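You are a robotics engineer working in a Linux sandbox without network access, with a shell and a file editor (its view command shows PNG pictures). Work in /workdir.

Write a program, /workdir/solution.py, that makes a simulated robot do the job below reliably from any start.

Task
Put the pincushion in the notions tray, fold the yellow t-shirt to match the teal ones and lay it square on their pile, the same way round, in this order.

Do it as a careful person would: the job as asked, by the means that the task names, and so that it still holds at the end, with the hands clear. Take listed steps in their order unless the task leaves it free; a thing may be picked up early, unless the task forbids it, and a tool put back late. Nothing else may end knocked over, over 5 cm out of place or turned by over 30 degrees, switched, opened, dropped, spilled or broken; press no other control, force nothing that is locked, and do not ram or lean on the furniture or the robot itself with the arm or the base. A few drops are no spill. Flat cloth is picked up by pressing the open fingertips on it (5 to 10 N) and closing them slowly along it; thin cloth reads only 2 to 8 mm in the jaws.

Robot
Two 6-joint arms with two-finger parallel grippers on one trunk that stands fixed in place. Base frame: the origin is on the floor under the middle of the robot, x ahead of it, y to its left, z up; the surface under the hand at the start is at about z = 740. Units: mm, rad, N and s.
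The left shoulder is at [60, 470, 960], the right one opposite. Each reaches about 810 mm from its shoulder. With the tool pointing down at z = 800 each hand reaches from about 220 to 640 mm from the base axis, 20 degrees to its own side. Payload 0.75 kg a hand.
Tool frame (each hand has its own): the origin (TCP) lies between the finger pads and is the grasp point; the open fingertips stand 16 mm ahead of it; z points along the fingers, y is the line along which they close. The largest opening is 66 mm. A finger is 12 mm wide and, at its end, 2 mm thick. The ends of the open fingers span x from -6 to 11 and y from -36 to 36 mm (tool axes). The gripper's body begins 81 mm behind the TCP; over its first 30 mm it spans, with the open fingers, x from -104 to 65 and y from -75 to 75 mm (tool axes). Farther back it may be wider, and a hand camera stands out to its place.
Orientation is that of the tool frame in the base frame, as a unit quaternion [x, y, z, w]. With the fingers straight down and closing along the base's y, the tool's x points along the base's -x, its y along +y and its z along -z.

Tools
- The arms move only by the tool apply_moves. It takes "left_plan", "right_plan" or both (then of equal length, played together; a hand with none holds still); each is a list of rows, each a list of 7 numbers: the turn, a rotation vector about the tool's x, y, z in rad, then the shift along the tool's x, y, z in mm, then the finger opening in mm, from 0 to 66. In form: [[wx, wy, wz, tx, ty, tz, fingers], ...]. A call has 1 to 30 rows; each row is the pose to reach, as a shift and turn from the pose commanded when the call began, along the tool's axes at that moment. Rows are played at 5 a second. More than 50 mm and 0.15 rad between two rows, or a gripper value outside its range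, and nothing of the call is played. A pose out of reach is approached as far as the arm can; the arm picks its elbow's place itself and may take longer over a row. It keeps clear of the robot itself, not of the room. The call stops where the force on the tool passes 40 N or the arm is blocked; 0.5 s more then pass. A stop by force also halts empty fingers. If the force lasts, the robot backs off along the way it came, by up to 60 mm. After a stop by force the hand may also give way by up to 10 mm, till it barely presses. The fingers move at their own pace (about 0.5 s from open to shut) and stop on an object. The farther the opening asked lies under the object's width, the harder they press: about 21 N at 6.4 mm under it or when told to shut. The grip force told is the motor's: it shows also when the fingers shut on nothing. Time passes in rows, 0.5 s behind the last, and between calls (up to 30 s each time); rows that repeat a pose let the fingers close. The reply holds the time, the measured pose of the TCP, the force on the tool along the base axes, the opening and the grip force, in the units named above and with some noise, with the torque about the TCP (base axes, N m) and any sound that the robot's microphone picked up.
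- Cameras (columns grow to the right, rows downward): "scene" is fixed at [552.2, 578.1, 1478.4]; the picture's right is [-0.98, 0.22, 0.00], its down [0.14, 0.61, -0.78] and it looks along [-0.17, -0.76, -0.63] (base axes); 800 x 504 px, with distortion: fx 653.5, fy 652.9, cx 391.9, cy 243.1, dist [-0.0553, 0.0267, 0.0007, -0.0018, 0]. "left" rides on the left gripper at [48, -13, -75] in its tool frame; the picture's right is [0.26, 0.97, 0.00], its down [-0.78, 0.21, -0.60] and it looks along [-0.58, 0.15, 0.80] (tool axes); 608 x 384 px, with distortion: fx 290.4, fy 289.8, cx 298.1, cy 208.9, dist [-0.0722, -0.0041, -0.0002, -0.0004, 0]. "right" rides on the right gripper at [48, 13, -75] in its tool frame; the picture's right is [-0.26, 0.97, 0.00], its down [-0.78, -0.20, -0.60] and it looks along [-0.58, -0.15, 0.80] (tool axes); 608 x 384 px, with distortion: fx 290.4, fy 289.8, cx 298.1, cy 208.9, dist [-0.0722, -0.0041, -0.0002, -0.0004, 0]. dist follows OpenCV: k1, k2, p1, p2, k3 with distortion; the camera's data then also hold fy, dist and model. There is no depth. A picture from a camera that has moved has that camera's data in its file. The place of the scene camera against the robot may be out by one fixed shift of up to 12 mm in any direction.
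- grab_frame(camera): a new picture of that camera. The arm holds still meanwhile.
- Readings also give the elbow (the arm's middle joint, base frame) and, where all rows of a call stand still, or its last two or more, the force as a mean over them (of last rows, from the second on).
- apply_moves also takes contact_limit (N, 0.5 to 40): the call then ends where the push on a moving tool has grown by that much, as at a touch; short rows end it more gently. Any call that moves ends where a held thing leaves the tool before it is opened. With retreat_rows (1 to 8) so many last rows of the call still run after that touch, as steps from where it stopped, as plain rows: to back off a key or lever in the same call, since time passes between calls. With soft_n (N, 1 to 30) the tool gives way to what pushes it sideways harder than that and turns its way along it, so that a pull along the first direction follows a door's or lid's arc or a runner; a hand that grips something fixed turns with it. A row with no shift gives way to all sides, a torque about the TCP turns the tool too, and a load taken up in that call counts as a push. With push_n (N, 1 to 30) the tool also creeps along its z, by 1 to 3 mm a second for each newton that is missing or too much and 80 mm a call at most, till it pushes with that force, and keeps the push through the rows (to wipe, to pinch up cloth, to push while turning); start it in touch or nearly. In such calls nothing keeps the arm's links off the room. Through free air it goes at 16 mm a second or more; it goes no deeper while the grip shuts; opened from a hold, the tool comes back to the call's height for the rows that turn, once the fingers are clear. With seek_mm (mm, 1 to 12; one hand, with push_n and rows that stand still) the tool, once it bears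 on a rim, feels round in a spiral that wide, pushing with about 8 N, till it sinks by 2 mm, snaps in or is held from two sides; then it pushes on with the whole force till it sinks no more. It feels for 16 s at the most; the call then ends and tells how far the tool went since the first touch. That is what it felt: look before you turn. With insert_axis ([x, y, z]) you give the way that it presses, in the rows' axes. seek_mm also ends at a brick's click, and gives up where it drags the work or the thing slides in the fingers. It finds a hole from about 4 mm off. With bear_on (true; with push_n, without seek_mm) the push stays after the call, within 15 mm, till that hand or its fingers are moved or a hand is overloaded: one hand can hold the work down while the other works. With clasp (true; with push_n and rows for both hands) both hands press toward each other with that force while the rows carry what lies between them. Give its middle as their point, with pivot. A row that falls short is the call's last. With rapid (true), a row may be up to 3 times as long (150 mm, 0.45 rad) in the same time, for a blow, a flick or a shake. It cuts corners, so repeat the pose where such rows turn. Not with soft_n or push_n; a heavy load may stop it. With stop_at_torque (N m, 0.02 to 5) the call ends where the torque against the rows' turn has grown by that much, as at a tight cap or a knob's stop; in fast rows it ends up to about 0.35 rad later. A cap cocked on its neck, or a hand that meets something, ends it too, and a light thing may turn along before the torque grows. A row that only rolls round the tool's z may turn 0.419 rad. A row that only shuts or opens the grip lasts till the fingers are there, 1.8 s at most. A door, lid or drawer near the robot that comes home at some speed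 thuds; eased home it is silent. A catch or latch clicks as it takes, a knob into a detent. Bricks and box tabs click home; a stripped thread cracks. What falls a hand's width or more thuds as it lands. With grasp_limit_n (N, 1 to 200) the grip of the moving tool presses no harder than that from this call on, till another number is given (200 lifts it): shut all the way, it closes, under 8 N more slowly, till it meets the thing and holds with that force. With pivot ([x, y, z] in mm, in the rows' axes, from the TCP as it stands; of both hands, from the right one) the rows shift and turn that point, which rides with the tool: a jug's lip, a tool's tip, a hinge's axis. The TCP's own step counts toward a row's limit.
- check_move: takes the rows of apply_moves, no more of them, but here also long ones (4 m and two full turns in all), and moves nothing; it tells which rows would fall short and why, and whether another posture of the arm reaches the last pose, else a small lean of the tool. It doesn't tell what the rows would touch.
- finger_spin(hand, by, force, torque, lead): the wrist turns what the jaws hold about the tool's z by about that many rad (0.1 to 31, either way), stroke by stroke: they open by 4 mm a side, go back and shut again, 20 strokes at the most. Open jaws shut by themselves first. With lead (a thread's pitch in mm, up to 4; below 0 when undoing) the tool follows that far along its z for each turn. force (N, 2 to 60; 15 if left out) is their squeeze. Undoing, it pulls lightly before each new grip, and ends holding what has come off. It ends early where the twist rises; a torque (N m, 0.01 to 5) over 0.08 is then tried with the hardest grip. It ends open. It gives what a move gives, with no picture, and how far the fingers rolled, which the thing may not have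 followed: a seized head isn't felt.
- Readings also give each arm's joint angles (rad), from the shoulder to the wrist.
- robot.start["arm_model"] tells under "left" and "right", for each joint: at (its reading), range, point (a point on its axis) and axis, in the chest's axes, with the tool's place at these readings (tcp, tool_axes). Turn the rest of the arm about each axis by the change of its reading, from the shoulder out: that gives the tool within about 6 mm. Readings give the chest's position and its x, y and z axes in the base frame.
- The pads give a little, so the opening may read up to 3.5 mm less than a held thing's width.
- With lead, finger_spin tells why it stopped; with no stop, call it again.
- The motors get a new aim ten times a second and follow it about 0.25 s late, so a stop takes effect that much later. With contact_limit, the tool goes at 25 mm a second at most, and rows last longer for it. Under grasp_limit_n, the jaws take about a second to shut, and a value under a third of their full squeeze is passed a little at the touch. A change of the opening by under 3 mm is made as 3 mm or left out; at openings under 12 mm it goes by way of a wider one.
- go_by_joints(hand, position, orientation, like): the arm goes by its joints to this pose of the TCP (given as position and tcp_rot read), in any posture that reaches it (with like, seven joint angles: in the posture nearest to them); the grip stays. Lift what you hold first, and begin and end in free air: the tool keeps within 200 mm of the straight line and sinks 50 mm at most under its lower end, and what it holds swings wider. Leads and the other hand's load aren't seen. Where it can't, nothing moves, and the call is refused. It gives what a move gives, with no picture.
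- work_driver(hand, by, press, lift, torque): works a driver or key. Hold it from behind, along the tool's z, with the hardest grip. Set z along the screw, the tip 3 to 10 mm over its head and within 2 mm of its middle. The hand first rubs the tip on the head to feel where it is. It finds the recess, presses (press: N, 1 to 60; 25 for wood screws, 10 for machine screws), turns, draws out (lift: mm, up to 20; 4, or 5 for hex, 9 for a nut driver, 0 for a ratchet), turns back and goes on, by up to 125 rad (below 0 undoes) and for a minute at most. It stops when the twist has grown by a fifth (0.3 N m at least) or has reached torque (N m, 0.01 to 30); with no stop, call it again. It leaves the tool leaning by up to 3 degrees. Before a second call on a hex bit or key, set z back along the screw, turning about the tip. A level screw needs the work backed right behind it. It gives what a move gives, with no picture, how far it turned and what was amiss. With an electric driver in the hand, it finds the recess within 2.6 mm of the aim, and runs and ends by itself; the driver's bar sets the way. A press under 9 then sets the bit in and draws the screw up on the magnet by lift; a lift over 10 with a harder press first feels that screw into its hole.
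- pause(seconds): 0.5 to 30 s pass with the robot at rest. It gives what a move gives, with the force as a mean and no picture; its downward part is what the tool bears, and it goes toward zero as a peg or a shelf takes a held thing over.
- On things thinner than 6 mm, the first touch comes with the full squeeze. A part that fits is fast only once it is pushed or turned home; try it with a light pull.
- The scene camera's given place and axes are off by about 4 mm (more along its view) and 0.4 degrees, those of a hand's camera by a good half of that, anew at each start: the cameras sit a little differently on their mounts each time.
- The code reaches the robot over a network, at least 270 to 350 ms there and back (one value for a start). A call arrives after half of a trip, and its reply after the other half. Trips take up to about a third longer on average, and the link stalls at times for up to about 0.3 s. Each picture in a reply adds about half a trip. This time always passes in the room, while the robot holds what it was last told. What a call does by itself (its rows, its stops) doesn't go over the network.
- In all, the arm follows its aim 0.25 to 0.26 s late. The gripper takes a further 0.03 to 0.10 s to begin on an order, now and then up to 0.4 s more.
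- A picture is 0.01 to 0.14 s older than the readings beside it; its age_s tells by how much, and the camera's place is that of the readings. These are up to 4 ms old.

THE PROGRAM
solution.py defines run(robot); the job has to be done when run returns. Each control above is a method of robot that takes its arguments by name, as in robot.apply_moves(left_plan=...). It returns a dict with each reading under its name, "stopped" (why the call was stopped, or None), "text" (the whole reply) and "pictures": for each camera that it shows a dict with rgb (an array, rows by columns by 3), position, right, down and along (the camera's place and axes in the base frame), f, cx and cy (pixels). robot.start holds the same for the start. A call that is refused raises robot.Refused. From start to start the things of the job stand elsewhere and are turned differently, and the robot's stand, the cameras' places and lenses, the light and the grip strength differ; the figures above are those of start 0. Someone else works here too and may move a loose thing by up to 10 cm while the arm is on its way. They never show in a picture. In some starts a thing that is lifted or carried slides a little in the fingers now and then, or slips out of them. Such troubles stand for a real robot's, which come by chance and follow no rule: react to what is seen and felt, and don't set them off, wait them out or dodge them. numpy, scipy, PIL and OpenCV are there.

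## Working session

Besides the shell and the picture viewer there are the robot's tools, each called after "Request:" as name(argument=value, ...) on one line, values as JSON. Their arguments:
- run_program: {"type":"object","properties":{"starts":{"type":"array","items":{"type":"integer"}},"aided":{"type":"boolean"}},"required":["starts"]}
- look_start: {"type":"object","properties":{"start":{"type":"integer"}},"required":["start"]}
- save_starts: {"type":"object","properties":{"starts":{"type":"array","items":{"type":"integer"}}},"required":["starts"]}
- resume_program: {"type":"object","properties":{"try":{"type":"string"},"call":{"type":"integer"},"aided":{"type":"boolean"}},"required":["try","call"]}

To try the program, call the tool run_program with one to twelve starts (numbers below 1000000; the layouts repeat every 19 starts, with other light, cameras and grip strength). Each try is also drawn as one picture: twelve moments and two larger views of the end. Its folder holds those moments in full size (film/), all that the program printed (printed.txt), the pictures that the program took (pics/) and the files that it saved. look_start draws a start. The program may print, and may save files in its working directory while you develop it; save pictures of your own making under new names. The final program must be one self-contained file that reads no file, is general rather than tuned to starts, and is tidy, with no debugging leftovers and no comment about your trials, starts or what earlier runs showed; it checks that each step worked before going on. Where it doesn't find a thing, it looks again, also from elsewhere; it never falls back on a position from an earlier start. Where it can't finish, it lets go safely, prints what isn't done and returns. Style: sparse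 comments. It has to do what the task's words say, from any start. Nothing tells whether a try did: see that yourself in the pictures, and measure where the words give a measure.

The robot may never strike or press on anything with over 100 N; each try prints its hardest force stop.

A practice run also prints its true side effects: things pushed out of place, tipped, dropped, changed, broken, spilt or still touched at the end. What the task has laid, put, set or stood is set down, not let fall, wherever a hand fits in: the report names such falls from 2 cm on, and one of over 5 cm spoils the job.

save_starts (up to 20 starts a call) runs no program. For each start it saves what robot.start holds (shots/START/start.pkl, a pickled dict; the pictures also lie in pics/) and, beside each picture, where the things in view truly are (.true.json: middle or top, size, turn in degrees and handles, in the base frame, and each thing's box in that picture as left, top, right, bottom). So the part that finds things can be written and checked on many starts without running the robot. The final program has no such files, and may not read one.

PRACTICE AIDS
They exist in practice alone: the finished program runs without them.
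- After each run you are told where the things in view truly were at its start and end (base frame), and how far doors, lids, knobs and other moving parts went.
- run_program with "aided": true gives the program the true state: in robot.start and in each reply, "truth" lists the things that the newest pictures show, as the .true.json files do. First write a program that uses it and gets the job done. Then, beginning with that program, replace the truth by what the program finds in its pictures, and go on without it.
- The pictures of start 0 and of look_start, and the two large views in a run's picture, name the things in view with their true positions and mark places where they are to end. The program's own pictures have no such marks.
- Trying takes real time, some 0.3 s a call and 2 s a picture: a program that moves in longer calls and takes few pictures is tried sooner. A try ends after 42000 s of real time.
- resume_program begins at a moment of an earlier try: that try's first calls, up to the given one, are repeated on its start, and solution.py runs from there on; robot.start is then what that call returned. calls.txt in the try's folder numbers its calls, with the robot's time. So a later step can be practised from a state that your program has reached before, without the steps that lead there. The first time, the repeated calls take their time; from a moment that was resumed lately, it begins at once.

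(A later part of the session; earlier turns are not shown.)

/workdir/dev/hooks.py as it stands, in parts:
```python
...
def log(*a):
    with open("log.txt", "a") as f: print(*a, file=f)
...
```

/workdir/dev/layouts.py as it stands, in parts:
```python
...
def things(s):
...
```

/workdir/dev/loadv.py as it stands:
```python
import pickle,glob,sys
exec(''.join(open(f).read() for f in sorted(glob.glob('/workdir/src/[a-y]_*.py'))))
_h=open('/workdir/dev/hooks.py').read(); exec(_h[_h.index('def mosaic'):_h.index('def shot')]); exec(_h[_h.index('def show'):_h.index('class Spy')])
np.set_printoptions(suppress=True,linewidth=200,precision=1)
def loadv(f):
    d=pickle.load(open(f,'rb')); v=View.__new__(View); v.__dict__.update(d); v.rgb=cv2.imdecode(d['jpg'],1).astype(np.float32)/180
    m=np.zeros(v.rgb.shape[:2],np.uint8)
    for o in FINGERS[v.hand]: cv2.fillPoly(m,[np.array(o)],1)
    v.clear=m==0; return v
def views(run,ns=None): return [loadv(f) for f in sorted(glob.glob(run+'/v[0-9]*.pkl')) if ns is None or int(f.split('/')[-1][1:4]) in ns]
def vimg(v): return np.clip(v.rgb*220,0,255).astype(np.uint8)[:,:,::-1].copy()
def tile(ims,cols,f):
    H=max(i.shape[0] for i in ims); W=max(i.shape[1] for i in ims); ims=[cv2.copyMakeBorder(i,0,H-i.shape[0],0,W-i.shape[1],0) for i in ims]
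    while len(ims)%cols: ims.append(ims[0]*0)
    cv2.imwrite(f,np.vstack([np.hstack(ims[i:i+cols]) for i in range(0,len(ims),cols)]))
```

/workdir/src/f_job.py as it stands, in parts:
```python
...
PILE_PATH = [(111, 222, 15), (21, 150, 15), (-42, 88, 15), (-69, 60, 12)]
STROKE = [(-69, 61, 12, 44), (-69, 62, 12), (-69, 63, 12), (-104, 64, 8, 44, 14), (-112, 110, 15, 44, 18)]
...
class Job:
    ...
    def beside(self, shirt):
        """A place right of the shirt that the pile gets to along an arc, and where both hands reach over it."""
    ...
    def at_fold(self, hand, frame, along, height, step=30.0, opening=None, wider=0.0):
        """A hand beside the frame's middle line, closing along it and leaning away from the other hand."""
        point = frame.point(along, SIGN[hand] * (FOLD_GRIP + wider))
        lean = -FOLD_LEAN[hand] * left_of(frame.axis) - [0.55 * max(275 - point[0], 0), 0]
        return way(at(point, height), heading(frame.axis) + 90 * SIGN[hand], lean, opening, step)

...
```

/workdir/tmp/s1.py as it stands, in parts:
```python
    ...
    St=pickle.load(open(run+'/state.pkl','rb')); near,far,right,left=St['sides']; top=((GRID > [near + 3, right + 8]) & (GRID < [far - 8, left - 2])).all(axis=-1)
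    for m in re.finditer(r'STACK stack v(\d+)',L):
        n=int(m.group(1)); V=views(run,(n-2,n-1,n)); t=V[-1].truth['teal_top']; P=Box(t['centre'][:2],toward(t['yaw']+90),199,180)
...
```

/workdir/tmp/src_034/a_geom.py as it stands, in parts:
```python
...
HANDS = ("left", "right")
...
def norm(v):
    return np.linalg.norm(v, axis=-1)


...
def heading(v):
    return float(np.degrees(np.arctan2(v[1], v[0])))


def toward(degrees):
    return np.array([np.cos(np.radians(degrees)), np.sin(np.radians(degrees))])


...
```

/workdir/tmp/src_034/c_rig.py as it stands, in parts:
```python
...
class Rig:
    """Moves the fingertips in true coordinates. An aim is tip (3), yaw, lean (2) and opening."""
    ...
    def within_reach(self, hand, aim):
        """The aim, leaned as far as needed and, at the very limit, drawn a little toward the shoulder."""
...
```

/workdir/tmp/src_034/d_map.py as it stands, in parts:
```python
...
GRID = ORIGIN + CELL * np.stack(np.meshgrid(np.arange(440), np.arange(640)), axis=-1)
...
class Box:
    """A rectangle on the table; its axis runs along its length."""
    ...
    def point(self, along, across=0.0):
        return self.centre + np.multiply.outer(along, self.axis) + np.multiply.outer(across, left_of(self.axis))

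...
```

```bash
cd /workdir && cat > tmp/k1.py <<'E'
exec(open('dev/loadv.py').read())
import re,os
sys.path.insert(0,'dev'); import layouts
job=Job.__new__(Job); rig=job.rig=Rig.__new__(Rig); rig.shelf=np.array([470,330.])
def check(pile):
    pile=Box(pile.point(2,3),pile.axis); out=[]
    for h in HANDS:
        row=[]
        for st in [(126,255,25)]+PILE_PATH+STROKE[3:]:
            w=job.at_fold(h,pile,*st)[:7]
            try: g=rig.within_reach(h,w); row.append(f"{norm(g[:3]-w[:3]):.0f}/{norm(g[4:6]-w[4:6]):.0f}")
            except Failed: row.append('X')
        out+=row+['|']
    return out
if len(sys.argv)>1:
  for d in sorted(glob.glob('runs/031_*')+glob.glob('runs/023_*')):
    if not os.path.exists(d+'/log.txt'): continue
    L=open(d+'/log.txt').read().split('\n')
    for i,l in enumerate(L):
        if l.startswith('> lay_on_pile'):
            p=list(map(float,re.findall(r'-?[\d.]+',next(l for l in L[i::-1] if l.startswith('PILE')))))[:3]
            print(d[5:],p,*check(Box(p[:2],toward(p[2]))))
else:
  for n in range(19):
    T=layouts.things(n); T.update({k:v for k,v in layouts.things(n+19).items() if k not in T}); t=T['teal_top']; tr=T['notions tray']
    job.pile=Box(t['centre'][:2],toward(t['yaw']+90),199,180); job.tray=Box(tr['top'][:2],toward(tr['yaw']),170,110); job.sides=[tr['top'][0]-375]
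    for edge in (-50,-95):
        class S: mask=(GRID[...,0]>270)&(GRID[...,0]<650)&(GRID[...,1]>edge)&(GRID[...,1]<100)
        g=job.beside(S); print(n,edge,g.centre.round(),round(heading(g.axis)),*check(g))
E
python3 tmp/k1.py 1; python3 tmp/k1.py
```

```text
023_start105 [363.0, -177.0, 10.3] 0/19 0/14 0/0 0/0 0/0 0/0 0/0 | 0/0 0/0 0/0 0/0 0/0 0/0 0/0 |
023_start105 [370.0, -204.0, 11.8] 0/25 0/20 0/5 0/0 0/4 0/0 0/0 | 0/0 0/0 0/0 0/0 0/0 0/0 0/0 |
023_start107 [368.0, -158.0, -0.0] 0/26 0/20 0/0 0/0 0/0 0/0 0/0 | 0/0 0/0 0/0 0/0 0/0 0/0 0/0 |
023_start109 [362.0, -174.0, 9.2] 0/19 0/14 0/0 0/0 0/0 0/0 0/0 | 0/0 0/0 0/0 0/0 0/0 0/0 0/0 |
023_start111 [341.0, -198.0, -0.0] 0/30 0/24 0/5 0/0 0/0 0/0 0/0 | 0/0 0/0 0/0 0/0 0/0 0/0 0/0 |
023_start112 [313.0, -172.0, -0.0] 0/18 0/13 0/0 0/0 0/0 0/0 0/0 | 0/0 0/0 0/0 0/0 0/0 0/0 0/0 |
023_start113 [388.0, -181.0, 12.8] 0/22 0/17 0/2 0/0 0/0 0/5 0/0 | 0/0 0/0 0/0 0/0 0/0 0/0 0/0 |
031_start114 [363.0, -184.0, 10.5] 0/20 0/15 0/0 0/0 0/0 0/0 0/0 | 0/0 0/0 0/0 0/0 0/0 0/0 0/0 |
031_start115 [364.0, -173.0, -0.0] 0/28 0/23 0/2 0/0 0/0 0/0 0/0 | 0/0 0/0 0/0 0/0 0/0 0/0 0/0 |
031_start116 [314.0, -164.0, -0.0] 0/17 0/11 0/0 0/0 0/0 0/0 0/0 | 0/0 0/0 0/0 0/0 0/0 0/0 0/0 |
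031_start116 [316.0, -170.0, -0.0] 0/19 0/13 0/0 0/0 0/0 0/0 0/0 | 0/0 0/0 0/0 0/0 0/0 0/0 0/0 |
031_start117 [338.0, -185.0, 0.0] 0/26 0/20 0/1 0/0 0/0 0/0 0/0 | 0/0 0/0 0/0 0/0 0/0 0/0 0/0 |
031_start119 [368.0, -182.0, -0.0] 0/32 0/26 0/5 0/0 0/0 0/0 0/0 | 0/0 0/0 0/0 0/0 0/0 0/0 0/0 |
031_start120 [361.0, -178.0, -0.0] 0/29 0/23 0/3 0/0 0/0 0/0 0/0 | 0/0 0/0 0/0 0/0 0/0 0/0 0/0 |
031_start121 [300.0, -175.0, -0.0] 0/17 0/12 0/0 0/0 0/0 0/0 0/1 | 0/0 0/0 0/0 0/0 0/0 0/0 0/0 |
031_start121 [308.0, -175.0, -2.2] 0/20 0/15 0/0 0/0 0/0 0/0 0/0 | 0/0 0/0 0/0 0/0 0/0 0/0 0/0 |
031_start123 [369.0, -205.0, -0.0] 0/38 0/32 0/11 0/0 0/0 0/0 0/0 | 0/0 0/0 0/0 0/0 0/0 0/0 0/0 |
031_start125 [309.0, -176.0, -0.0] 0/19 0/13 0/0 0/0 0/0 0/0 0/0 | 0/0 0/0 0/0 0/0 0/0 0/0 0/0 |
031_start127 [339.0, -181.0, -0.0] 0/25 0/20 0/0 0/0 0/0 0/0 0/0 | 0/0 0/0 0/0 0/0 0/0 0/0 0/0 |
031_start127 [344.0, -186.0, -0.0] 0/27 0/22 0/2 0/0 0/0 0/0 0/0 | 0/0 0/0 0/0 0/0 0/0 0/0 0/0 |
031_start129 [315.0, -142.0, 1.3] 0/11 0/6 0/0 0/0 0/0 0/0 0/0 | 0/0 0/0 0/0 0/0 0/0 0/0 0/0 |
031_start129 [319.0, -155.0, 0.0] 0/16 0/10 0/0 0/0 0/0 0/0 0/0 | 0/0 0/0 0/0 0/0 0/0 0/0 0/0 |
031_start129 [325.0, -160.0, -0.0] 0/18 0/12 0/0 0/0 0/0 0/0 0/0 | 0/0 0/0 0/0 0/0 0/0 0/0 0/0 |
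031_start129 [333.0, -154.0, 1.4] 0/17 0/11 0/0 0/0 0/0 0/0 0/0 | 0/0 0/0 0/0 0/0 0/0 0/0 0/0 |
031_start132 [392.0, -191.0, 13.1] 0/25 0/20 0/5 0/0 0/0 0/9 0/5 | 0/0 0/0 0/0 0/0 0/0 0/0 0/0 |
031_start132 [392.0, -179.0, 11.8] 0/23 0/18 0/2 0/0 0/0 0/1 0/0 | 0/0 0/0 0/0 0/0 0/0 0/0 0/0 |
0 -50 [ 367. -168.] 10 0/18 0/13 0/0 0/0 0/0 0/0 0/0 | 0/0 0/0 0/0 0/0 0/0 0/0 0/0 |
0 -95 [ 367. -214.] 10 0/29 0/24 0/8 0/0 0/0 0/0 0/0 | 0/0 0/0 0/0 0/0 0/0 0/0 0/0 |
1 -50 [ 352. -160.] -2 0/25 0/19 0/0 0/0 0/0 0/0 0/0 | 0/0 0/0 0/0 0/0 0/0 0/0 0/0 |
1 -95 [ 351. -204.] 0 0/34 0/28 0/8 0/0 0/0 0/0 0/0 | 0/0 0/0 0/0 0/0 0/0 0/0 0/0 |
2 -50 [ 325. -160.] -2 0/20 0/14 0/0 0/0 0/0 0/0 0/0 | 0/0 0/0 0/0 0/0 0/0 0/0 0/0 |
2 -95 [ 321. -207.] 3 0/25 0/20 0/3 0/0 0/0 0/0 0/0 | 0/0 0/0 0/0 0/0 0/0 0/0 0/0 |
3 -50 [ 339. -160.] -2 0/22 0/17 0/0 0/0 0/0 0/0 0/0 | 0/0 0/0 0/0 0/0 0/0 0/0 0/0 |
3 -95 [ 337. -206.] -2 0/34 0/28 0/7 0/0 0/0 0/0 0/0 | 0/0 0/0 0/0 0/0 0/0 0/0 0/0 |
4 -50 [ 366. -164.] 6 0/21 0/15 0/0 0/0 0/0 0/0 0/0 | 0/0 0/0 0/0 0/0 0/0 0/0 0/0 |
4 -95 [ 366. -213.] 9 0/29 0/24 0/8 0/0 0/0 0/0 0/0 | 0/0 0/0 0/0 0/0 0/0 0/0 0/0 |
5 -50 [ 364. -160.] -2 0/27 0/22 0/0 0/0 0/0 0/0 0/0 | 0/0 0/0 0/0 0/0 0/0 0/0 0/0 |
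5 -95 [ 364. -206.] -2 0/40 0/33 0/11 0/0 0/0 0/0 0/0 | 0/0 0/0 0/0 0/0 0/0 0/0 0/0 |
6 -50 [ 361. -160.] -2 0/27 0/21 0/0 0/0 0/0 0/0 0/0 | 0/0 0/0 0/0 0/0 0/0 0/0 0/0 |
6 -95 [ 362. -206.] -2 0/39 0/33 0/11 0/0 0/0 0/0 0/0 | 0/0 0/0 0/0 0/0 0/0 0/0 0/0 |
7 -50 [ 305. -160.] -2 0/16 0/11 0/0 0/0 0/0 0/0 0/0 | 0/0 0/0 0/0 0/0 0/0 0/0 0/0 |
7 -95 [ 304. -206.] -2 0/27 0/21 0/2 0/0 0/0 0/0 0/0 | 0/0 0/0 0/0 0/0 0/0 0/0 0/0 |
8 -50 [ 398. -168.] 10 0/24 0/19 0/2 0/0 0/0 0/0 0/0 | 0/0 0/0 0/0 0/0 0/0 0/0 0/0 |
8 -95 [ 398. -214.] 10 0/36 0/30 0/13 0/4 0/1 0/0 0/4 | 0/0 0/0 0/0 0/0 0/0 0/0 0/0 |
9 -50 [ 367. -160.] -2 0/28 0/22 0/1 0/0 0/0 0/0 0/0 | 0/0 0/0 0/0 0/0 0/0 0/0 0/0 |
9 -95 [ 367. -205.] -1 0/39 0/32 0/10 0/0 0/0 0/0 0/0 | 0/0 0/0 0/0 0/0 0/0 0/0 0/0 |
10 -50 [ 365. -164.] 6 0/21 0/15 0/0 0/0 0/0 0/0 0/0 | 0/0 0/0 0/0 0/0 0/0 0/0 0/0 |
10 -95 [ 365. -209.] 5 0/33 0/27 0/8 0/0 0/0 0/0 0/0 | 0/0 0/0 0/0 0/0 0/0 0/0 0/0 |
11 -50 [ 307. -160.] -2 0/17 0/11 0/0 0/0 0/0 0/0 0/0 | 0/0 0/0 0/0 0/0 0/0 0/0 0/0 |
11 -95 [ 304. -206.] -2 0/27 0/21 0/2 0/0 0/0 0/0 0/0 | 0/0 0/0 0/0 0/0 0/0 0/0 0/0 |
12 -50 [ 365. -160.] -2 0/28 0/22 0/0 0/0 0/0 0/0 0/0 | 0/0 0/0 0/0 0/0 0/0 0/0 0/0 |
12 -95 [ 364. -206.] -2 0/40 0/33 0/11 0/0 0/0 0/0 0/0 | 0/0 0/0 0/0 0/0 0/0 0/0 0/0 |
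13 -50 [ 345. -160.] -2 0/24 0/18 0/0 0/0 0/0 0/0 0/0 | 0/0 0/0 0/0 0/0 0/0 0/0 0/0 |
13 -95 [ 340. -206.] -2 0/34 0/28 0/7 0/0 0/0 0/0 0/0 | 0/0 0/0 0/0 0/0 0/0 0/0 0/0 |
14 -50 [ 366. -165.] 7 0/20 0/15 0/0 0/0 0/0 0/0 0/0 | 0/0 0/0 0/0 0/0 0/0 0/0 0/0 |
14 -95 [ 374. -206.] 2 0/38 0/32 0/11 0/0 0/0 0/0 0/0 | 0/0 0/0 0/0 0/0 0/0 0/0 0/0 |
15 -50 [ 319. -160.] -2 0/19 0/13 0/0 0/0 0/0 0/0 0/0 | 0/0 0/0 0/0 0/0 0/0 0/0 0/0 |
15 -95 [ 320. -205.] -1 0/29 0/23 0/4 0/0 0/0 0/0 0/0 | 0/0 0/0 0/0 0/0 0/0 0/0 0/0 |
16 -50 [ 337. -160.] -2 0/22 0/16 0/0 0/0 0/0 0/0 0/0 | 0/0 0/0 0/0 0/0 0/0 0/0 0/0 |
16 -95 [ 337. -206.] -2 0/33 0/28 0/7 0/0 0/0 0/0 0/0 | 0/0 0/0 0/0 0/0 0/0 0/0 0/0 |
17 -50 [ 318. -160.] -2 0/19 0/13 0/0 0/0 0/0 0/0 0/0 | 0/0 0/0 0/0 0/0 0/0 0/0 0/0 |
17 -95 [ 317. -206.] -2 0/29 0/24 0/4 0/0 0/0 0/0 0/0 | 0/0 0/0 0/0 0/0 0/0 0/0 0/0 |
18 -50 [ 388. -168.] 10 0/22 0/17 0/0 0/0 0/0 0/0 0/0 | 0/0 0/0 0/0 0/0 0/0 0/0 0/0 |
18 -95 [ 395. -214.] 10 0/35 0/29 0/12 0/4 0/1 0/0 0/4 | 0/0 0/0 0/0 0/0 0/0 0/0 0/0 |
```

Request:
run_program(starts=[137,141,143,145,147,149,150,148,146,151,140,135], aided=true)

```text
start 137: the program ran to its end; ended at 869 s after 343 calls; force stops 0; side effects: none; picture: runs/034_start137/film.png
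truly, at the start (base frame, mm): pincushion middle [285.0, 117.0, 756.0], turned 53.0 degrees; notions tray top [616.0, -370.0, 745.0], turned -72.0 degrees; yellow t-shirt middle [424.0, -6.0, 770.0], its own corners (two of the hem, then the upper outer ends) [[381.0, -44.0, 741.0], [366.0, 19.0, 741.0], [367.0, 74.0, 741.0], [472.0, -3.0, 741.0]], the middle of its top edge [391.0, 36.0, 772.0], 21% lying open; folded teal t-shirt middle [398.0, -421.0, 770.0], turned -82.0 degrees; folded teal t-shirt middle [393.0, -425.0, 750.0], turned -85.0 degrees; notions tray middle [616.0, -370.0, 751.0], turned -72.0 degrees
truly, at the end (base frame, mm): pincushion middle [607.0, -344.0, 761.0], turned -4.0 degrees; notions tray top [616.0, -370.0, 745.0], turned -72.0 degrees; yellow t-shirt middle [385.0, -417.0, 797.0], its own corners (two of the hem, then the upper outer ends) [[468.0, -344.0, 782.0], [448.0, -455.0, 782.0], [425.0, -434.0, 790.0], [419.0, -400.0, 790.0]], the middle of its top edge [495.0, -410.0, 782.0], 28% lying open; folded teal t-shirt middle [396.0, -421.0, 770.0], turned -85.0 degrees; folded teal t-shirt middle [394.0, -416.0, 750.0], turned -84.0 degrees
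Done: the pincushion is in the tray, and the yellow t-shirt is folded on the pile.
wall 4643 t 869.2

start 141: the program ran to its end; ended at 1177 s after 452 calls; force stops 0; side effects: none; picture: runs/034_start141/film.png
truly, at the start (base frame, mm): pincushion middle [327.0, 175.0, 756.0], turned -85.0 degrees; notions tray top [648.0, -386.0, 745.0], turned -126.0 degrees; yellow t-shirt middle [441.0, -43.0, 770.0], its own corners (two of the hem, then the upper outer ends) [[385.0, -55.0, 741.0], [403.0, 7.0, 741.0], [431.0, 54.0, 741.0], [483.0, -65.0, 741.0]], the middle of its top edge [433.0, 9.0, 773.0], 22% lying open; folded teal t-shirt middle [425.0, -396.0, 770.0], turned -92.0 degrees; folded teal t-shirt middle [419.0, -403.0, 750.0], turned -95.0 degrees
truly, at the end (base frame, mm): pincushion middle [665.0, -362.0, 761.0], turned -145.0 degrees; notions tray top [648.0, -386.0, 745.0], turned -126.0 degrees; yellow t-shirt middle [405.0, -397.0, 798.0], its own corners (two of the hem, then the upper outer ends) [[507.0, -323.0, 780.0], [461.0, -443.0, 786.0], [443.0, -400.0, 798.0], [463.0, -405.0, 795.0]], the middle of its top edge [509.0, -424.0, 782.0], 30% lying open; folded teal t-shirt middle [415.0, -396.0, 770.0], turned -97.0 degrees; folded teal t-shirt middle [417.0, -393.0, 750.0], turned -95.0 degrees
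Done: the pincushion is in the tray, and the yellow t-shirt is folded on the pile.
wall 5689 t 1176.5

start 143: the program ran to its end; ended at 398 s after 172 calls; force stops 0; side effects: none; picture: runs/034_start143/film.png
truly, at the start (base frame, mm): pincushion middle [362.0, 216.0, 756.0], turned -34.0 degrees; notions tray top [574.0, -351.0, 745.0], turned -75.0 degrees; yellow t-shirt middle [442.0, -6.0, 770.0], its own corners (two of the hem, then the upper outer ends) [[385.0, -7.0, 741.0], [414.0, 50.0, 741.0], [451.0, 91.0, 741.0], [480.0, -35.0, 741.0]], the middle of its top edge [445.0, 47.0, 772.0], 21% lying open; folded teal t-shirt middle [354.0, -443.0, 770.0], turned -100.0 degrees; folded teal t-shirt middle [346.0, -450.0, 750.0], turned -102.0 degrees; notions tray middle [574.0, -351.0, 751.0], turned -75.0 degrees; binding reel middle [602.0, -395.0, 753.0], turned -90.0 degrees
truly, at the end (base frame, mm): pincushion middle [563.0, -328.0, 761.0], turned -107.0 degrees; notions tray top [574.0, -350.0, 745.0], turned -75.0 degrees; yellow t-shirt middle [349.0, -439.0, 798.0], its own corners (two of the hem, then the upper outer ends) [[447.0, -414.0, 785.0], [410.0, -490.0, 782.0], [377.0, -484.0, 796.0], [392.0, -442.0, 792.0]], the middle of its top edge [452.0, -459.0, 782.0], 29% lying open; folded teal t-shirt middle [358.0, -442.0, 770.0], turned -100.0 degrees; folded teal t-shirt middle [355.0, -440.0, 750.0], turned -101.0 degrees
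Done: the pincushion is in the tray, and the yellow t-shirt is folded on the pile.
wall 2741 t 397.7

start 145: the program ran to its end; ended at 362 s after 152 calls; force stops 0; side effects: none; picture: runs/034_start145/film.png
truly, at the start (base frame, mm): pincushion middle [347.0, 258.0, 756.0], turned -101.0 degrees; notions tray top [554.0, -243.0, 745.0], turned -84.0 degrees; yellow t-shirt middle [494.0, 44.0, 770.0], its own corners (two of the hem, then the upper outer ends) [[443.0, 18.0, 741.0], [444.0, 82.0, 741.0], [459.0, 135.0, 741.0], [541.0, 35.0, 741.0]], the middle of its top edge [473.0, 93.0, 773.0], 22% lying open; folded teal t-shirt middle [343.0, -369.0, 770.0], turned -91.0 degrees; folded teal t-shirt middle [337.0, -376.0, 750.0], turned -94.0 degrees; notions tray middle [554.0, -243.0, 751.0], turned -84.0 degrees; binding reel middle [574.0, -291.0, 753.0], turned -99.0 degrees
truly, at the end (base frame, mm): pincushion middle [539.0, -242.0, 761.0], turned -171.0 degrees; notions tray top [552.0, -252.0, 745.0], turned -88.0 degrees; yellow t-shirt middle [342.0, -367.0, 795.0], its own corners (two of the hem, then the upper outer ends) [[452.0, -322.0, 780.0], [425.0, -422.0, 787.0], [378.0, -373.0, 799.0], [381.0, -393.0, 810.0]], the middle of its top edge [438.0, -371.0, 787.0], 28% lying open; folded teal t-shirt middle [354.0, -368.0, 770.0], turned -93.0 degrees; folded teal t-shirt middle [356.0, -366.0, 750.0], turned -93.0 degrees
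Done: the pincushion is in the tray, and the yellow t-shirt is folded on the pile.
wall 2529 t 361.9

start 147: the program ran to its end; ended at 358 s after 152 calls; force stops 0; side effects: none; picture: runs/034_start147/film.png
truly, at the start (base frame, mm): pincushion middle [427.0, 165.0, 756.0], turned -106.0 degrees; notions tray top [609.0, -320.0, 745.0], turned -62.0 degrees; yellow t-shirt middle [494.0, -9.0, 770.0], its own corners (two of the hem, then the upper outer ends) [[439.0, -27.0, 741.0], [449.0, 36.0, 741.0], [471.0, 86.0, 741.0], [539.0, -24.0, 741.0]], the middle of its top edge [479.0, 42.0, 772.0], 22% lying open; folded teal t-shirt middle [375.0, -326.0, 770.0], turned -102.0 degrees; folded teal t-shirt middle [366.0, -332.0, 750.0], turned -104.0 degrees; notions tray middle [609.0, -320.0, 751.0], turned -62.0 degrees; binding reel middle [645.0, -357.0, 753.0], turned -77.0 degrees
truly, at the end (base frame, mm): pincushion middle [594.0, -293.0, 761.0], turned -177.0 degrees; notions tray top [609.0, -320.0, 745.0], turned -62.0 degrees; yellow t-shirt middle [368.0, -322.0, 796.0], its own corners (two of the hem, then the upper outer ends) [[470.0, -293.0, 787.0], [432.0, -387.0, 788.0], [409.0, -309.0, 788.0], [397.0, -366.0, 799.0]], the middle of its top edge [457.0, -354.0, 782.0], 27% lying open; folded teal t-shirt middle [375.0, -322.0, 770.0], turned -105.0 degrees; folded teal t-shirt middle [369.0, -319.0, 750.0], turned -105.0 degrees
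Done: the pincushion is in the tray, and the yellow t-shirt is folded on the pile.
wall 2550 t 357.5

start 149: the program ran to its end; ended at 716 s after 298 calls; force stops 0; side effects: none; picture: runs/034_start149/film.png
truly, at the start (base frame, mm): pincushion middle [369.0, 205.0, 756.0], turned 86.0 degrees; notions tray top [587.0, -269.0, 745.0], turned -72.0 degrees; yellow t-shirt middle [373.0, 45.0, 770.0], its own corners (two of the hem, then the upper outer ends) [[315.0, 43.0, 741.0], [343.0, 101.0, 741.0], [379.0, 142.0, 741.0], [411.0, 17.0, 741.0]], the middle of its top edge [374.0, 98.0, 772.0], 21% lying open; folded teal t-shirt middle [338.0, -443.0, 770.0], turned -76.0 degrees; notions tray middle [587.0, -269.0, 751.0], turned -72.0 degrees; folded teal t-shirt middle [334.0, -447.0, 750.0], turned -79.0 degrees; binding reel middle [617.0, -312.0, 753.0], turned -87.0 degrees
truly, at the end (base frame, mm): pincushion middle [576.0, -255.0, 761.0], turned 17.0 degrees; notions tray top [588.0, -271.0, 745.0], turned -73.0 degrees; yellow t-shirt middle [358.0, -437.0, 799.0], its own corners (two of the hem, then the upper outer ends) [[411.0, -378.0, 782.0], [403.0, -447.0, 785.0], [390.0, -396.0, 795.0], [409.0, -414.0, 784.0]], the middle of its top edge [477.0, -429.0, 773.0], 29% lying open; folded teal t-shirt middle [366.0, -437.0, 770.0], turned -78.0 degrees; folded teal t-shirt middle [365.0, -432.0, 750.0], turned -78.0 degrees
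Done: the pincushion is in the tray, and the yellow t-shirt is folded on the pile.
wall 3914 t 715.9

start 150: the program ran to its end; ended at 359 s after 152 calls; force stops 0; side effects: none; picture: runs/034_start150/film.png
truly, at the start (base frame, mm): pincushion middle [318.0, 205.0, 756.0], turned 129.0 degrees; notions tray top [559.0, -352.0, 745.0], turned -74.0 degrees; yellow t-shirt middle [360.0, -60.0, 770.0], its own corners (two of the hem, then the upper outer ends) [[306.0, -78.0, 741.0], [316.0, -15.0, 741.0], [339.0, 35.0, 741.0], [405.0, -76.0, 741.0]], the middle of its top edge [346.0, -9.0, 773.0], 21% lying open; folded teal t-shirt middle [314.0, -347.0, 770.0], turned -79.0 degrees; folded teal t-shirt middle [309.0, -352.0, 750.0], turned -81.0 degrees
truly, at the end (base frame, mm): pincushion middle [548.0, -325.0, 761.0], turned 62.0 degrees; notions tray top [559.0, -352.0, 745.0], turned -74.0 degrees; yellow t-shirt middle [308.0, -353.0, 793.0], its own corners (two of the hem, then the upper outer ends) [[379.0, -295.0, 782.0], [381.0, -435.0, 776.0], [355.0, -312.0, 791.0], [378.0, -351.0, 795.0]], the middle of its top edge [411.0, -337.0, 782.0], 31% lying open; folded teal t-shirt middle [313.0, -343.0, 770.0], turned -79.0 degrees; folded teal t-shirt middle [313.0, -338.0, 750.0], turned -80.0 degrees
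Done: the pincushion is in the tray, and the yellow t-shirt is folded on the pile.
wall 2473 t 358.3

start 148: the program ran to its end; ended at 377 s after 166 calls; force stops 0; side effects: none; picture: runs/034_start148/film.png
truly, at the start (base frame, mm): pincushion middle [226.0, 223.0, 756.0], turned -90.0 degrees; notions tray top [567.0, -247.0, 745.0], turned -118.0 degrees; yellow t-shirt middle [343.0, -18.0, 770.0], its own corners (two of the hem, then the upper outer ends) [[286.0, -15.0, 741.0], [319.0, 40.0, 741.0], [358.0, 78.0, 741.0], [379.0, -49.0, 741.0]], the middle of its top edge [349.0, 35.0, 772.0], 21% lying open; folded teal t-shirt middle [324.0, -361.0, 770.0], turned -74.0 degrees; folded teal t-shirt middle [320.0, -365.0, 750.0], turned -76.0 degrees; notions tray middle [567.0, -247.0, 751.0], turned -118.0 degrees; binding reel middle [556.0, -299.0, 753.0], turned -133.0 degrees
truly, at the end (base frame, mm): pincushion middle [583.0, -238.0, 761.0], turned -136.0 degrees; notions tray top [564.0, -266.0, 745.0], turned -119.0 degrees; yellow t-shirt middle [308.0, -374.0, 796.0], its own corners (two of the hem, then the upper outer ends) [[357.0, -303.0, 782.0], [370.0, -388.0, 796.0], [332.0, -372.0, 794.0], [368.0, -396.0, 800.0]], the middle of its top edge [416.0, -358.0, 782.0], 32% lying open; folded teal t-shirt middle [322.0, -365.0, 770.0], turned -74.0 degrees; folded teal t-shirt middle [320.0, -359.0, 750.0], turned -75.0 degrees
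Done: the pincushion is in the tray, and the yellow t-shirt is folded on the pile.
wall 2599 t 376.9

start 146: the program ran to its end; ended at 406 s after 172 calls; force stops 0; side effects: none; picture: runs/034_start146/film.png
truly, at the start (base frame, mm): pincushion middle [247.0, 214.0, 756.0], turned -125.0 degrees; notions tray top [550.0, -396.0, 745.0], turned -63.0 degrees; yellow t-shirt middle [394.0, 4.0, 770.0], its own corners (two of the hem, then the upper outer ends) [[348.0, -29.0, 741.0], [339.0, 34.0, 741.0], [345.0, 89.0, 741.0], [442.0, 3.0, 741.0]], the middle of its top edge [365.0, 49.0, 772.0], 21% lying open; folded teal t-shirt middle [316.0, -424.0, 770.0], turned -89.0 degrees; folded teal t-shirt middle [312.0, -431.0, 750.0], turned -91.0 degrees
truly, at the end (base frame, mm): pincushion middle [535.0, -377.0, 761.0], turned 170.0 degrees; notions tray top [550.0, -396.0, 745.0], turned -63.0 degrees; yellow t-shirt middle [315.0, -416.0, 796.0], its own corners (two of the hem, then the upper outer ends) [[407.0, -371.0, 793.0], [381.0, -474.0, 782.0], [362.0, -414.0, 790.0], [367.0, -443.0, 797.0]], the middle of its top edge [419.0, -419.0, 782.0], 29% lying open; folded teal t-shirt middle [332.0, -420.0, 770.0], turned -91.0 degrees; folded teal t-shirt middle [335.0, -418.0, 750.0], turned -92.0 degrees
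Done: the pincushion is in the tray, and the yellow t-shirt is folded on the pile.
wall 2779 t 405.9

start 151: the program ran to its end; ended at 358 s after 157 calls; force stops 0; side effects: none; picture: runs/034_start151/film.png
truly, at the start (base frame, mm): pincushion middle [362.0, 185.0, 756.0], turned 24.0 degrees; notions tray top [633.0, -359.0, 745.0], turned -82.0 degrees; yellow t-shirt middle [455.0, -119.0, 770.0], its own corners (two of the hem, then the upper outer ends) [[398.0, -120.0, 741.0], [427.0, -63.0, 741.0], [464.0, -22.0, 741.0], [493.0, -148.0, 741.0]], the middle of its top edge [457.0, -66.0, 772.0], 21% lying open; folded teal t-shirt middle [416.0, -344.0, 770.0], turned -94.0 degrees; folded teal t-shirt middle [409.0, -351.0, 750.0], turned -97.0 degrees
truly, at the end (base frame, mm): pincushion middle [628.0, -328.0, 761.0], turned -49.0 degrees; notions tray top [633.0, -358.0, 745.0], turned -82.0 degrees; yellow t-shirt middle [404.0, -336.0, 795.0], its own corners (two of the hem, then the upper outer ends) [[507.0, -283.0, 787.0], [467.0, -410.0, 782.0], [437.0, -319.0, 789.0], [447.0, -356.0, 803.0]], the middle of its top edge [505.0, -353.0, 782.0], 30% lying open; folded teal t-shirt middle [411.0, -344.0, 770.0], turned -96.0 degrees; folded teal t-shirt middle [406.0, -341.0, 750.0], turned -96.0 degrees
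Done: the pincushion is in the tray, and the yellow t-shirt is folded on the pile.
wall 2548 t 357.8

start 140: the program ran to its end; ended at 328 s after 139 calls; force stops 0; side effects: none; picture: runs/034_start140/film.png
truly, at the start (base frame, mm): pincushion middle [243.0, 20.0, 756.0], turned -25.0 degrees; notions tray top [563.0, -353.0, 745.0], turned -53.0 degrees; yellow t-shirt middle [401.0, -94.0, 770.0], its own corners (two of the hem, then the upper outer ends) [[344.0, -88.0, 741.0], [379.0, -35.0, 741.0], [421.0, 1.0, 741.0], [435.0, -127.0, 741.0]], the middle of its top edge [409.0, -42.0, 772.0], 22% lying open; folded teal t-shirt middle [302.0, -362.0, 770.0], turned -78.0 degrees; folded teal t-shirt middle [298.0, -367.0, 750.0], turned -80.0 degrees; notions tray middle [563.0, -353.0, 751.0], turned -53.0 degrees; binding reel middle [605.0, -384.0, 753.0], turned -68.0 degrees
truly, at the end (base frame, mm): pincushion middle [546.0, -344.0, 761.0], turned -36.0 degrees; notions tray top [563.0, -353.0, 745.0], turned -53.0 degrees; yellow t-shirt middle [284.0, -369.0, 796.0], its own corners (two of the hem, then the upper outer ends) [[357.0, -317.0, 787.0], [354.0, -403.0, 802.0], [325.0, -376.0, 806.0], [342.0, -367.0, 804.0]], the middle of its top edge [384.0, -365.0, 782.0], 29% lying open; folded teal t-shirt middle [307.0, -362.0, 770.0], turned -79.0 degrees; folded teal t-shirt middle [307.0, -357.0, 750.0], turned -80.0 degrees
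Done: the pincushion is in the tray, and the yellow t-shirt is folded on the pile.
wall 2568 t 328.2

start 135: the program ran to its end; ended at 1976 s after 772 calls; force stops 4, the hardest at 44 N; side effects: none; picture: runs/034_start135/film.png
truly, at the start (base frame, mm): pincushion middle [290.0, 159.0, 756.0], turned 124.0 degrees; notions tray top [538.0, -276.0, 745.0], turned -96.0 degrees; yellow t-shirt middle [355.0, -55.0, 770.0], its own corners (two of the hem, then the upper outer ends) [[298.0, -60.0, 741.0], [323.0, -1.0, 741.0], [357.0, 43.0, 741.0], [395.0, -81.0, 741.0]], the middle of its top edge [354.0, -2.0, 773.0], 22% lying open; folded teal t-shirt middle [327.0, -316.0, 770.0], turned -75.0 degrees; folded teal t-shirt middle [323.0, -320.0, 750.0], turned -78.0 degrees; notions tray middle [538.0, -276.0, 751.0], turned -96.0 degrees; binding reel middle [548.0, -327.0, 753.0], turned -111.0 degrees
truly, at the end (base frame, mm): pincushion middle [541.0, -258.0, 761.0], turned 76.0 degrees; notions tray top [538.0, -287.0, 745.0], turned -99.0 degrees; yellow t-shirt middle [305.0, -317.0, 795.0], its own corners (two of the hem, then the upper outer ends) [[354.0, -232.0, 782.0], [394.0, -356.0, 785.0], [314.0, -307.0, 803.0], [340.0, -314.0, 801.0]], the middle of its top edge [405.0, -293.0, 782.0], 29% lying open; folded teal t-shirt middle [323.0, -317.0, 770.0], turned -77.0 degrees; folded teal t-shirt middle [333.0, -308.0, 750.0], turned -78.0 degrees
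Done: the pincushion is in the tray, and the yellow t-shirt is folded on the pile.
wall 9376 t 1975.8
```

```bash
cd /workdir; python3 dev/path.py 034; for d in runs/034_*; do grep -A1 "^< lay_on_pile True" $d/log.txt >/dev/null; awk -v n=${d#*start} '/^< lay_on_pile/{f=1} /^STACK/{if(f){print n,$0; f=0}}' $d/log.txt; done | sed 's/STACK stack//; s/ own .*//' | cut -c1-200; grep -h "GAP\|TEXT" runs/034_*/log.txt | cut -c1-160 | sort | uniq -c | sort -rn | head; grep -c SEARCHED runs/034_*/log.txt | tr '\n' ' '
```

```text
135 STR(A@33) hem(h0@9,A@38) ends(B@19,A@22) hem(h0@14,h1@12) {T0.75} tuck tuck LAY U=1.21 U=1.52 CLEAR STR(h0@12) STR(B@41) ends(h1@85,B@136) ends(h1@78,B@142) hem(h1@59,h0@66) sleeves(A@28,B@34) hem(h1@38,h0@22) sleeves(A@15,B@11) hem(h1@6,h0@21) {FNone} STR(A@11) ends(h1@48,A@9) ends(B@90,h1@4) ends(h0@109,h1@10) STR(h1@18) STR(h1@10) ends(A@80,h1@22) ends(B@14,h1@15) hem(h0@90,A@9) STR(A@131) ends(h0@32,A@100) ends(h1@11,A@132) hem(h1@7,h0@20) sleeves(A@28,B@32) {F1.2} STR(A@16) ends(h1@60,A@17) ends(B@82,A@10) ends(B@3,A@8) hem(h0@11,h1@6) {T0.74} tuck tuck LAY U=1.56 U=1.57 CLEAR STR(h0@45) STR(h1@24) ends(B@109,h1@4) hem(h0@7,h1@10) {T1.32} sleeves(B@27,A@41) hem(h0@15,h1@23) {T1.72} sleeves(B@28,A@32) hem(h0@16,h1@8) {T0.56} tuck tuck LAY U=1.06 U=0.91 CLEAR STR(A@39) STR(B@73) ends(A@85,B@124) ends(h0@115,B@129) ends(h1@104,B@87) STR(h1@68) hem(h0@65,h1@66) sleeves(B@82,A@114) hem(h0@68,h1@62)!miss !stop40 hem(h0@65,h1@53) sleeves(B@59,A@91) hem(h0@64,h1@65)!miss !stop44 hem(h0@59,h1@62) sleeves(B@64,A@97) hem(h0@66,h1@63)!miss !stop40 ends(h0@64,A@5) ends(B@2,A@12) hem(h0@11,h1@5)!miss !stop40 hem(h0@14,h1@13) {T0.93} tuck tuck LAY U=0.65 U=0.77
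137 STR(A@27) ends(B@21,A@21) hem(h0@7,h1@16) {T1.0} sleeves(B@50,A@2) {TFalse} hem(h0@17,h1@17) {T0.82} tuck tuck REJECT STR(B@76) ends(A@147,h0@36) ends(A@117,h1@98) ends(B@15,h1@84) ends(A@10,h1@78) ends(B@9,h1@10) STR(h1@32)!miss ends(B@10,A@13) hem(h0@15,h1@17) {T0.72} tuck tuck LAY U=1.05 U=0.85 CLEAR STR(h0@26) STR(B@128) ends(h0@59,B@159) ends(h0@56,A@12) ends(B@14,A@22) hem(h0@18,h1@16) {T0.9} tuck tuck LAY U=0.68 U=0.57
140 STR(A@31) ends(h0@15,A@29) ends(B@8,A@28) hem(h0@9,h1@9) {T0.74} tuck tuck LAY U=0.62 U=0.82
141 STR(A@30) ends(h0@33,A@17) ends(B@7,A@5) hem(h0@6,h1@8) {T0.69} tuck tuck LAY U=1.53 U=0.84 CLEAR STR(A@17) ends(B@65,h1@55) ends(B@136,h0@81) ends(B@140,h1@94) STR(B@130) STR(h1@14) ends(B@67,h1@17) ends(h0@88,h1@20)!miss ends(h0@76,h1@19) ends(B@106,h1@30) STR(B@13) ends(A@6,B@11) hem(h1@9,h0@12) {FNone} STR(A@7) ends(B@16,A@15) {FFalse} hem(h0@14,h1@11) {T0.71} tuck tuck LAY U=1.09 U=0.81 CLEAR STR(A@32) !slip STR(h0@27) STR(B@55) ends(h1@23,B@137) ends(h1@15,A@5) ends(B@40,A@19) hem(h0@18,h1@11) {T0.68} tuck tuck LAY U=0.78 U=0.85
143 STR(A@20) ends(h0@13,A@15) ends(B@17,A@14) hem(h0@8,h1@20) {T0.84} tuck !slip hem(h0@20,h1@21) {T0.84} tuck tuck LAY U=0.91 U=1.26
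145 STR(A@25) ends(h0@9,A@20) ends(B@7,A@2) hem(h0@1,h1@13) {T0.76} tuck tuck LAY U=0.72 U=0.78
146 STR(A@31) ends(h0@13,A@35) ends(B@5,A@40) hem(h0@17,h1@21) {T3.14} sleeves(B@35,A@42) {T1.36} hem(h0@15,h1@11) {T0.77} tuck!miss tuck tuck LAY U=0.72 U=1.67
147 STR(A@21) ends(h0@16,A@34) ends(B@12,A@25) hem(h0@9,h1@17) {T0.68} tuck tuck LAY U=0.81 U=0.88
148 STR(A@26) ends(h0@10,A@14) ends(B@9,A@16) hem(h0@8,h1@14) {T0.57} tuck!miss tuck tuck LAY U=0.94 U=0.95
149 STR(A@23) ends(h0@16,A@20) ends(B@14,A@18) hem(h0@20,h1@15) {T0.7} tuck !slip ends(B@52,h1@16) ends(B@44,A@13) hem(h0@20,h1@17) {T0.68} tuck tuck LAY U=1.09 U=1.38 CLEAR STR(h0@45) STR(B@73) ends(h0@35,B@151) ends(h0@94,A@16) ends(B@13,A@26) hem(h0@24,h1@18) {T0.81} tuck tuck LAY U=0.91 U=2.88
150 STR(A@18) ends(h0@16,A@20) ends(B@19,A@24) hem(h0@21,h1@18) {T0.69} tuck tuck LAY U=0.85 U=0.97
151 STR(A@20) ends(h0@19,A@6) ends(B@14,A@9) hem(h0@19,h1@18) {T0.93} tuck!miss tuck!miss tuck tuck LAY U=0.69 U=0.89
135  v39 c124 untidy 1.21 ext [-120.  -78.   82.  102.] gaps 0.08 est [-11.   2.] -2 corners [[73, -68], [69, 93], [-116, 89], [-112, -68]] neck [70.  7.] top 819.0
135  v113 c416 untidy 1.56 ext [-112. -102.   93.  112.] gaps 0.16 est [-11.   1.] 0 corners [[55, -99], [58, 105], [-109, 89], [-106, -78]] neck [84.  8.] top 819.0
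135  v147 c543 untidy 1.06 ext [-111.  -88.   91.  108.] gaps 0.14 est [-11.   2.] -1 corners [[68, -88], [69, 98], [-109, 88], [-99, -65]] neck [80.  6.] top 816.0
135  v203 c758 untidy 0.65 ext [-109.  -87.   93.  101.] gaps 0.11 est [-10.   1.] 0 corners [[73, -81], [78, 85], [-106, 80], [-99, -74]] neck [85.  5.] top 821.0
137  v63 c218 untidy 1.05 ext [-113.  -88.   98.  102.] gaps 0.18 est [-1. -1.] -1 corners [[81, -42], [66, 89], [-110, 84], [-105, -78]] neck [83. 18.] top 825.0
137  v93 c328 untidy 0.68 ext [-101.  -90.  108.   89.] gaps 0.12 est [ 1. -0.] 0 corners [[88, -79], [86, 81], [-96, 78], [-86, -84]] neck [100.   3.] top 825.0
140  v39 c125 untidy 0.62 ext [-110.  -99.   92.   85.] gaps 0.11 est [-7. -3.] -1 corners [[57, -102], [73, 72], [-104, 78], [-112, -76]] neck [ 76. -17.] top 819.0
141  v39 c124 untidy 1.53 ext [-98. -89. 110. 116.] gaps 0.16 est [-8. -2.] 1 corners [[106, -61], [61, 107], [-91, 84], [-94, -88]] neck [ 98. -11.] top 820.0
141  v89 c316 untidy 1.09 ext [-97. -94. 115. 108.] gaps 0.16 est [-7. -1.] 1 corners [[100, -62], [82, 98], [-89, 83], [-84, -80]] neck [105.  13.] top 820.0
141  v121 c438 untidy 0.78 ext [-101.  -96.  105.   98.] gaps 0.13 est [-6. -2.] 1 corners [[81, -87], [84, 83], [-85, 80], [-89, -77]] neck [ 97. -15.] top 826.0
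143  v47 c158 untidy 0.91 ext [-98. -88. 115.  91.] gaps 0.14 est [ 2. -2.] 0 corners [[84, -75], [95, 67], [-87, 83], [-97, -83]] neck [96. -1.] top 825.0
145  v43 c138 untidy 0.72 ext [-97. -95.  97.  89.] gaps 0.08 est [-7. -3.] -1 corners [[63, -90], [84, 89], [-96, 82], [-95, -78]] neck [84.  1.] top 818.0
146  v47 c158 untidy 0.72 ext [-105.  -88.  107.   90.] gaps 0.12 est [-5. -5.] -2 corners [[72, -84], [92, 68], [-93, 87], [-109, -75]] neck [87.  2.] top 818.0
147  v43 c138 untidy 0.81 ext [-101.  -93.  106.   88.] gaps 0.14 est [-0. -4.] 0 corners [[83, -84], [88, 73], [-84, 76], [-98, -67]] neck [ 86. -10.] top 817.0
148  v47 c152 untidy 0.94 ext [-106. -100.  104.   98.] gaps 0.12 est [-3.  0.] -2 corners [[86, 64], [-93, 82], [-100, -84], [70, -96]] neck [ 91. -20.] top 826.0
149  v51 c173 untidy 1.09 ext [-100.  -85.  118.   91.] gaps 0.1 est [ 0. -1.] 1 corners [[88, 88], [-92, 82], [-102, -79], [75, -74]] neck [107.  -5.] top 831.0
149  v81 c284 untidy 0.91 ext [-97. -89. 115.  87.] gaps 0.14 est [ 2. -2.] 0 corners [[102, 57], [-97, 60], [-94, -78], [83, -93]] neck [110. -15.] top 828.0
150  v43 c138 untidy 0.85 ext [-104. -102.  106.   96.] gaps 0.14 est [ 6. -6.] -1 corners [[78, 93], [-87, 74], [-107, -68], [79, -104]] neck [ 98. -11.] top 816.0
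151  v43 c143 untidy 0.69 ext [-97. -91. 110.  97.] gaps 0.12 est [0. 0.] 0 corners [[76, -83], [81, 91], [-78, 92], [-94, -79]] neck [94.  2.] top 819.0
      1   GAP 6
      1   GAP 25
      1   GAP 24
      1   GAP 22
      1   GAP 20
      1   GAP 19
      1   GAP 17
      1   GAP 15
      1   GAP -2
runs/034_start135/log.txt:0 runs/034_start137/log.txt:0 runs/034_start140/log.txt:0 runs/034_start141/log.txt:0 runs/034_start143/log.txt:0 runs/034_start145/log.txt:0 runs/034_start146/log.txt:0 runs/034_start147/log.txt:0 runs/034_start148/log.txt:0 runs/034_start149/log.txt:0 runs/034_start150/log.txt:0 runs/034_start151/log.txt:0 
```

```bash
cd /workdir && cat > dev/final.py <<'E'
import sys,glob,cv2,numpy as np
ims=[]
for d in sorted(glob.glob(f'runs/{sys.argv[1]}_start*')):
    f=sorted(glob.glob(d+'/k[0-9]*.png'))
    if not f: continue
    im=cv2.imread(f[-1]); cv2.putText(im,d.split('start')[1],(3,14),0,0.5,(0,140,0),1); ims.append(im)
while len(ims)%4: ims.append(0*ims[0])
cv2.imwrite('tmp/a.png',np.vstack([np.hstack(ims[i:i+4]) for i in range(0,len(ims),4)]))
E
python3 dev/final.py 034
```

```text
(no output)
```

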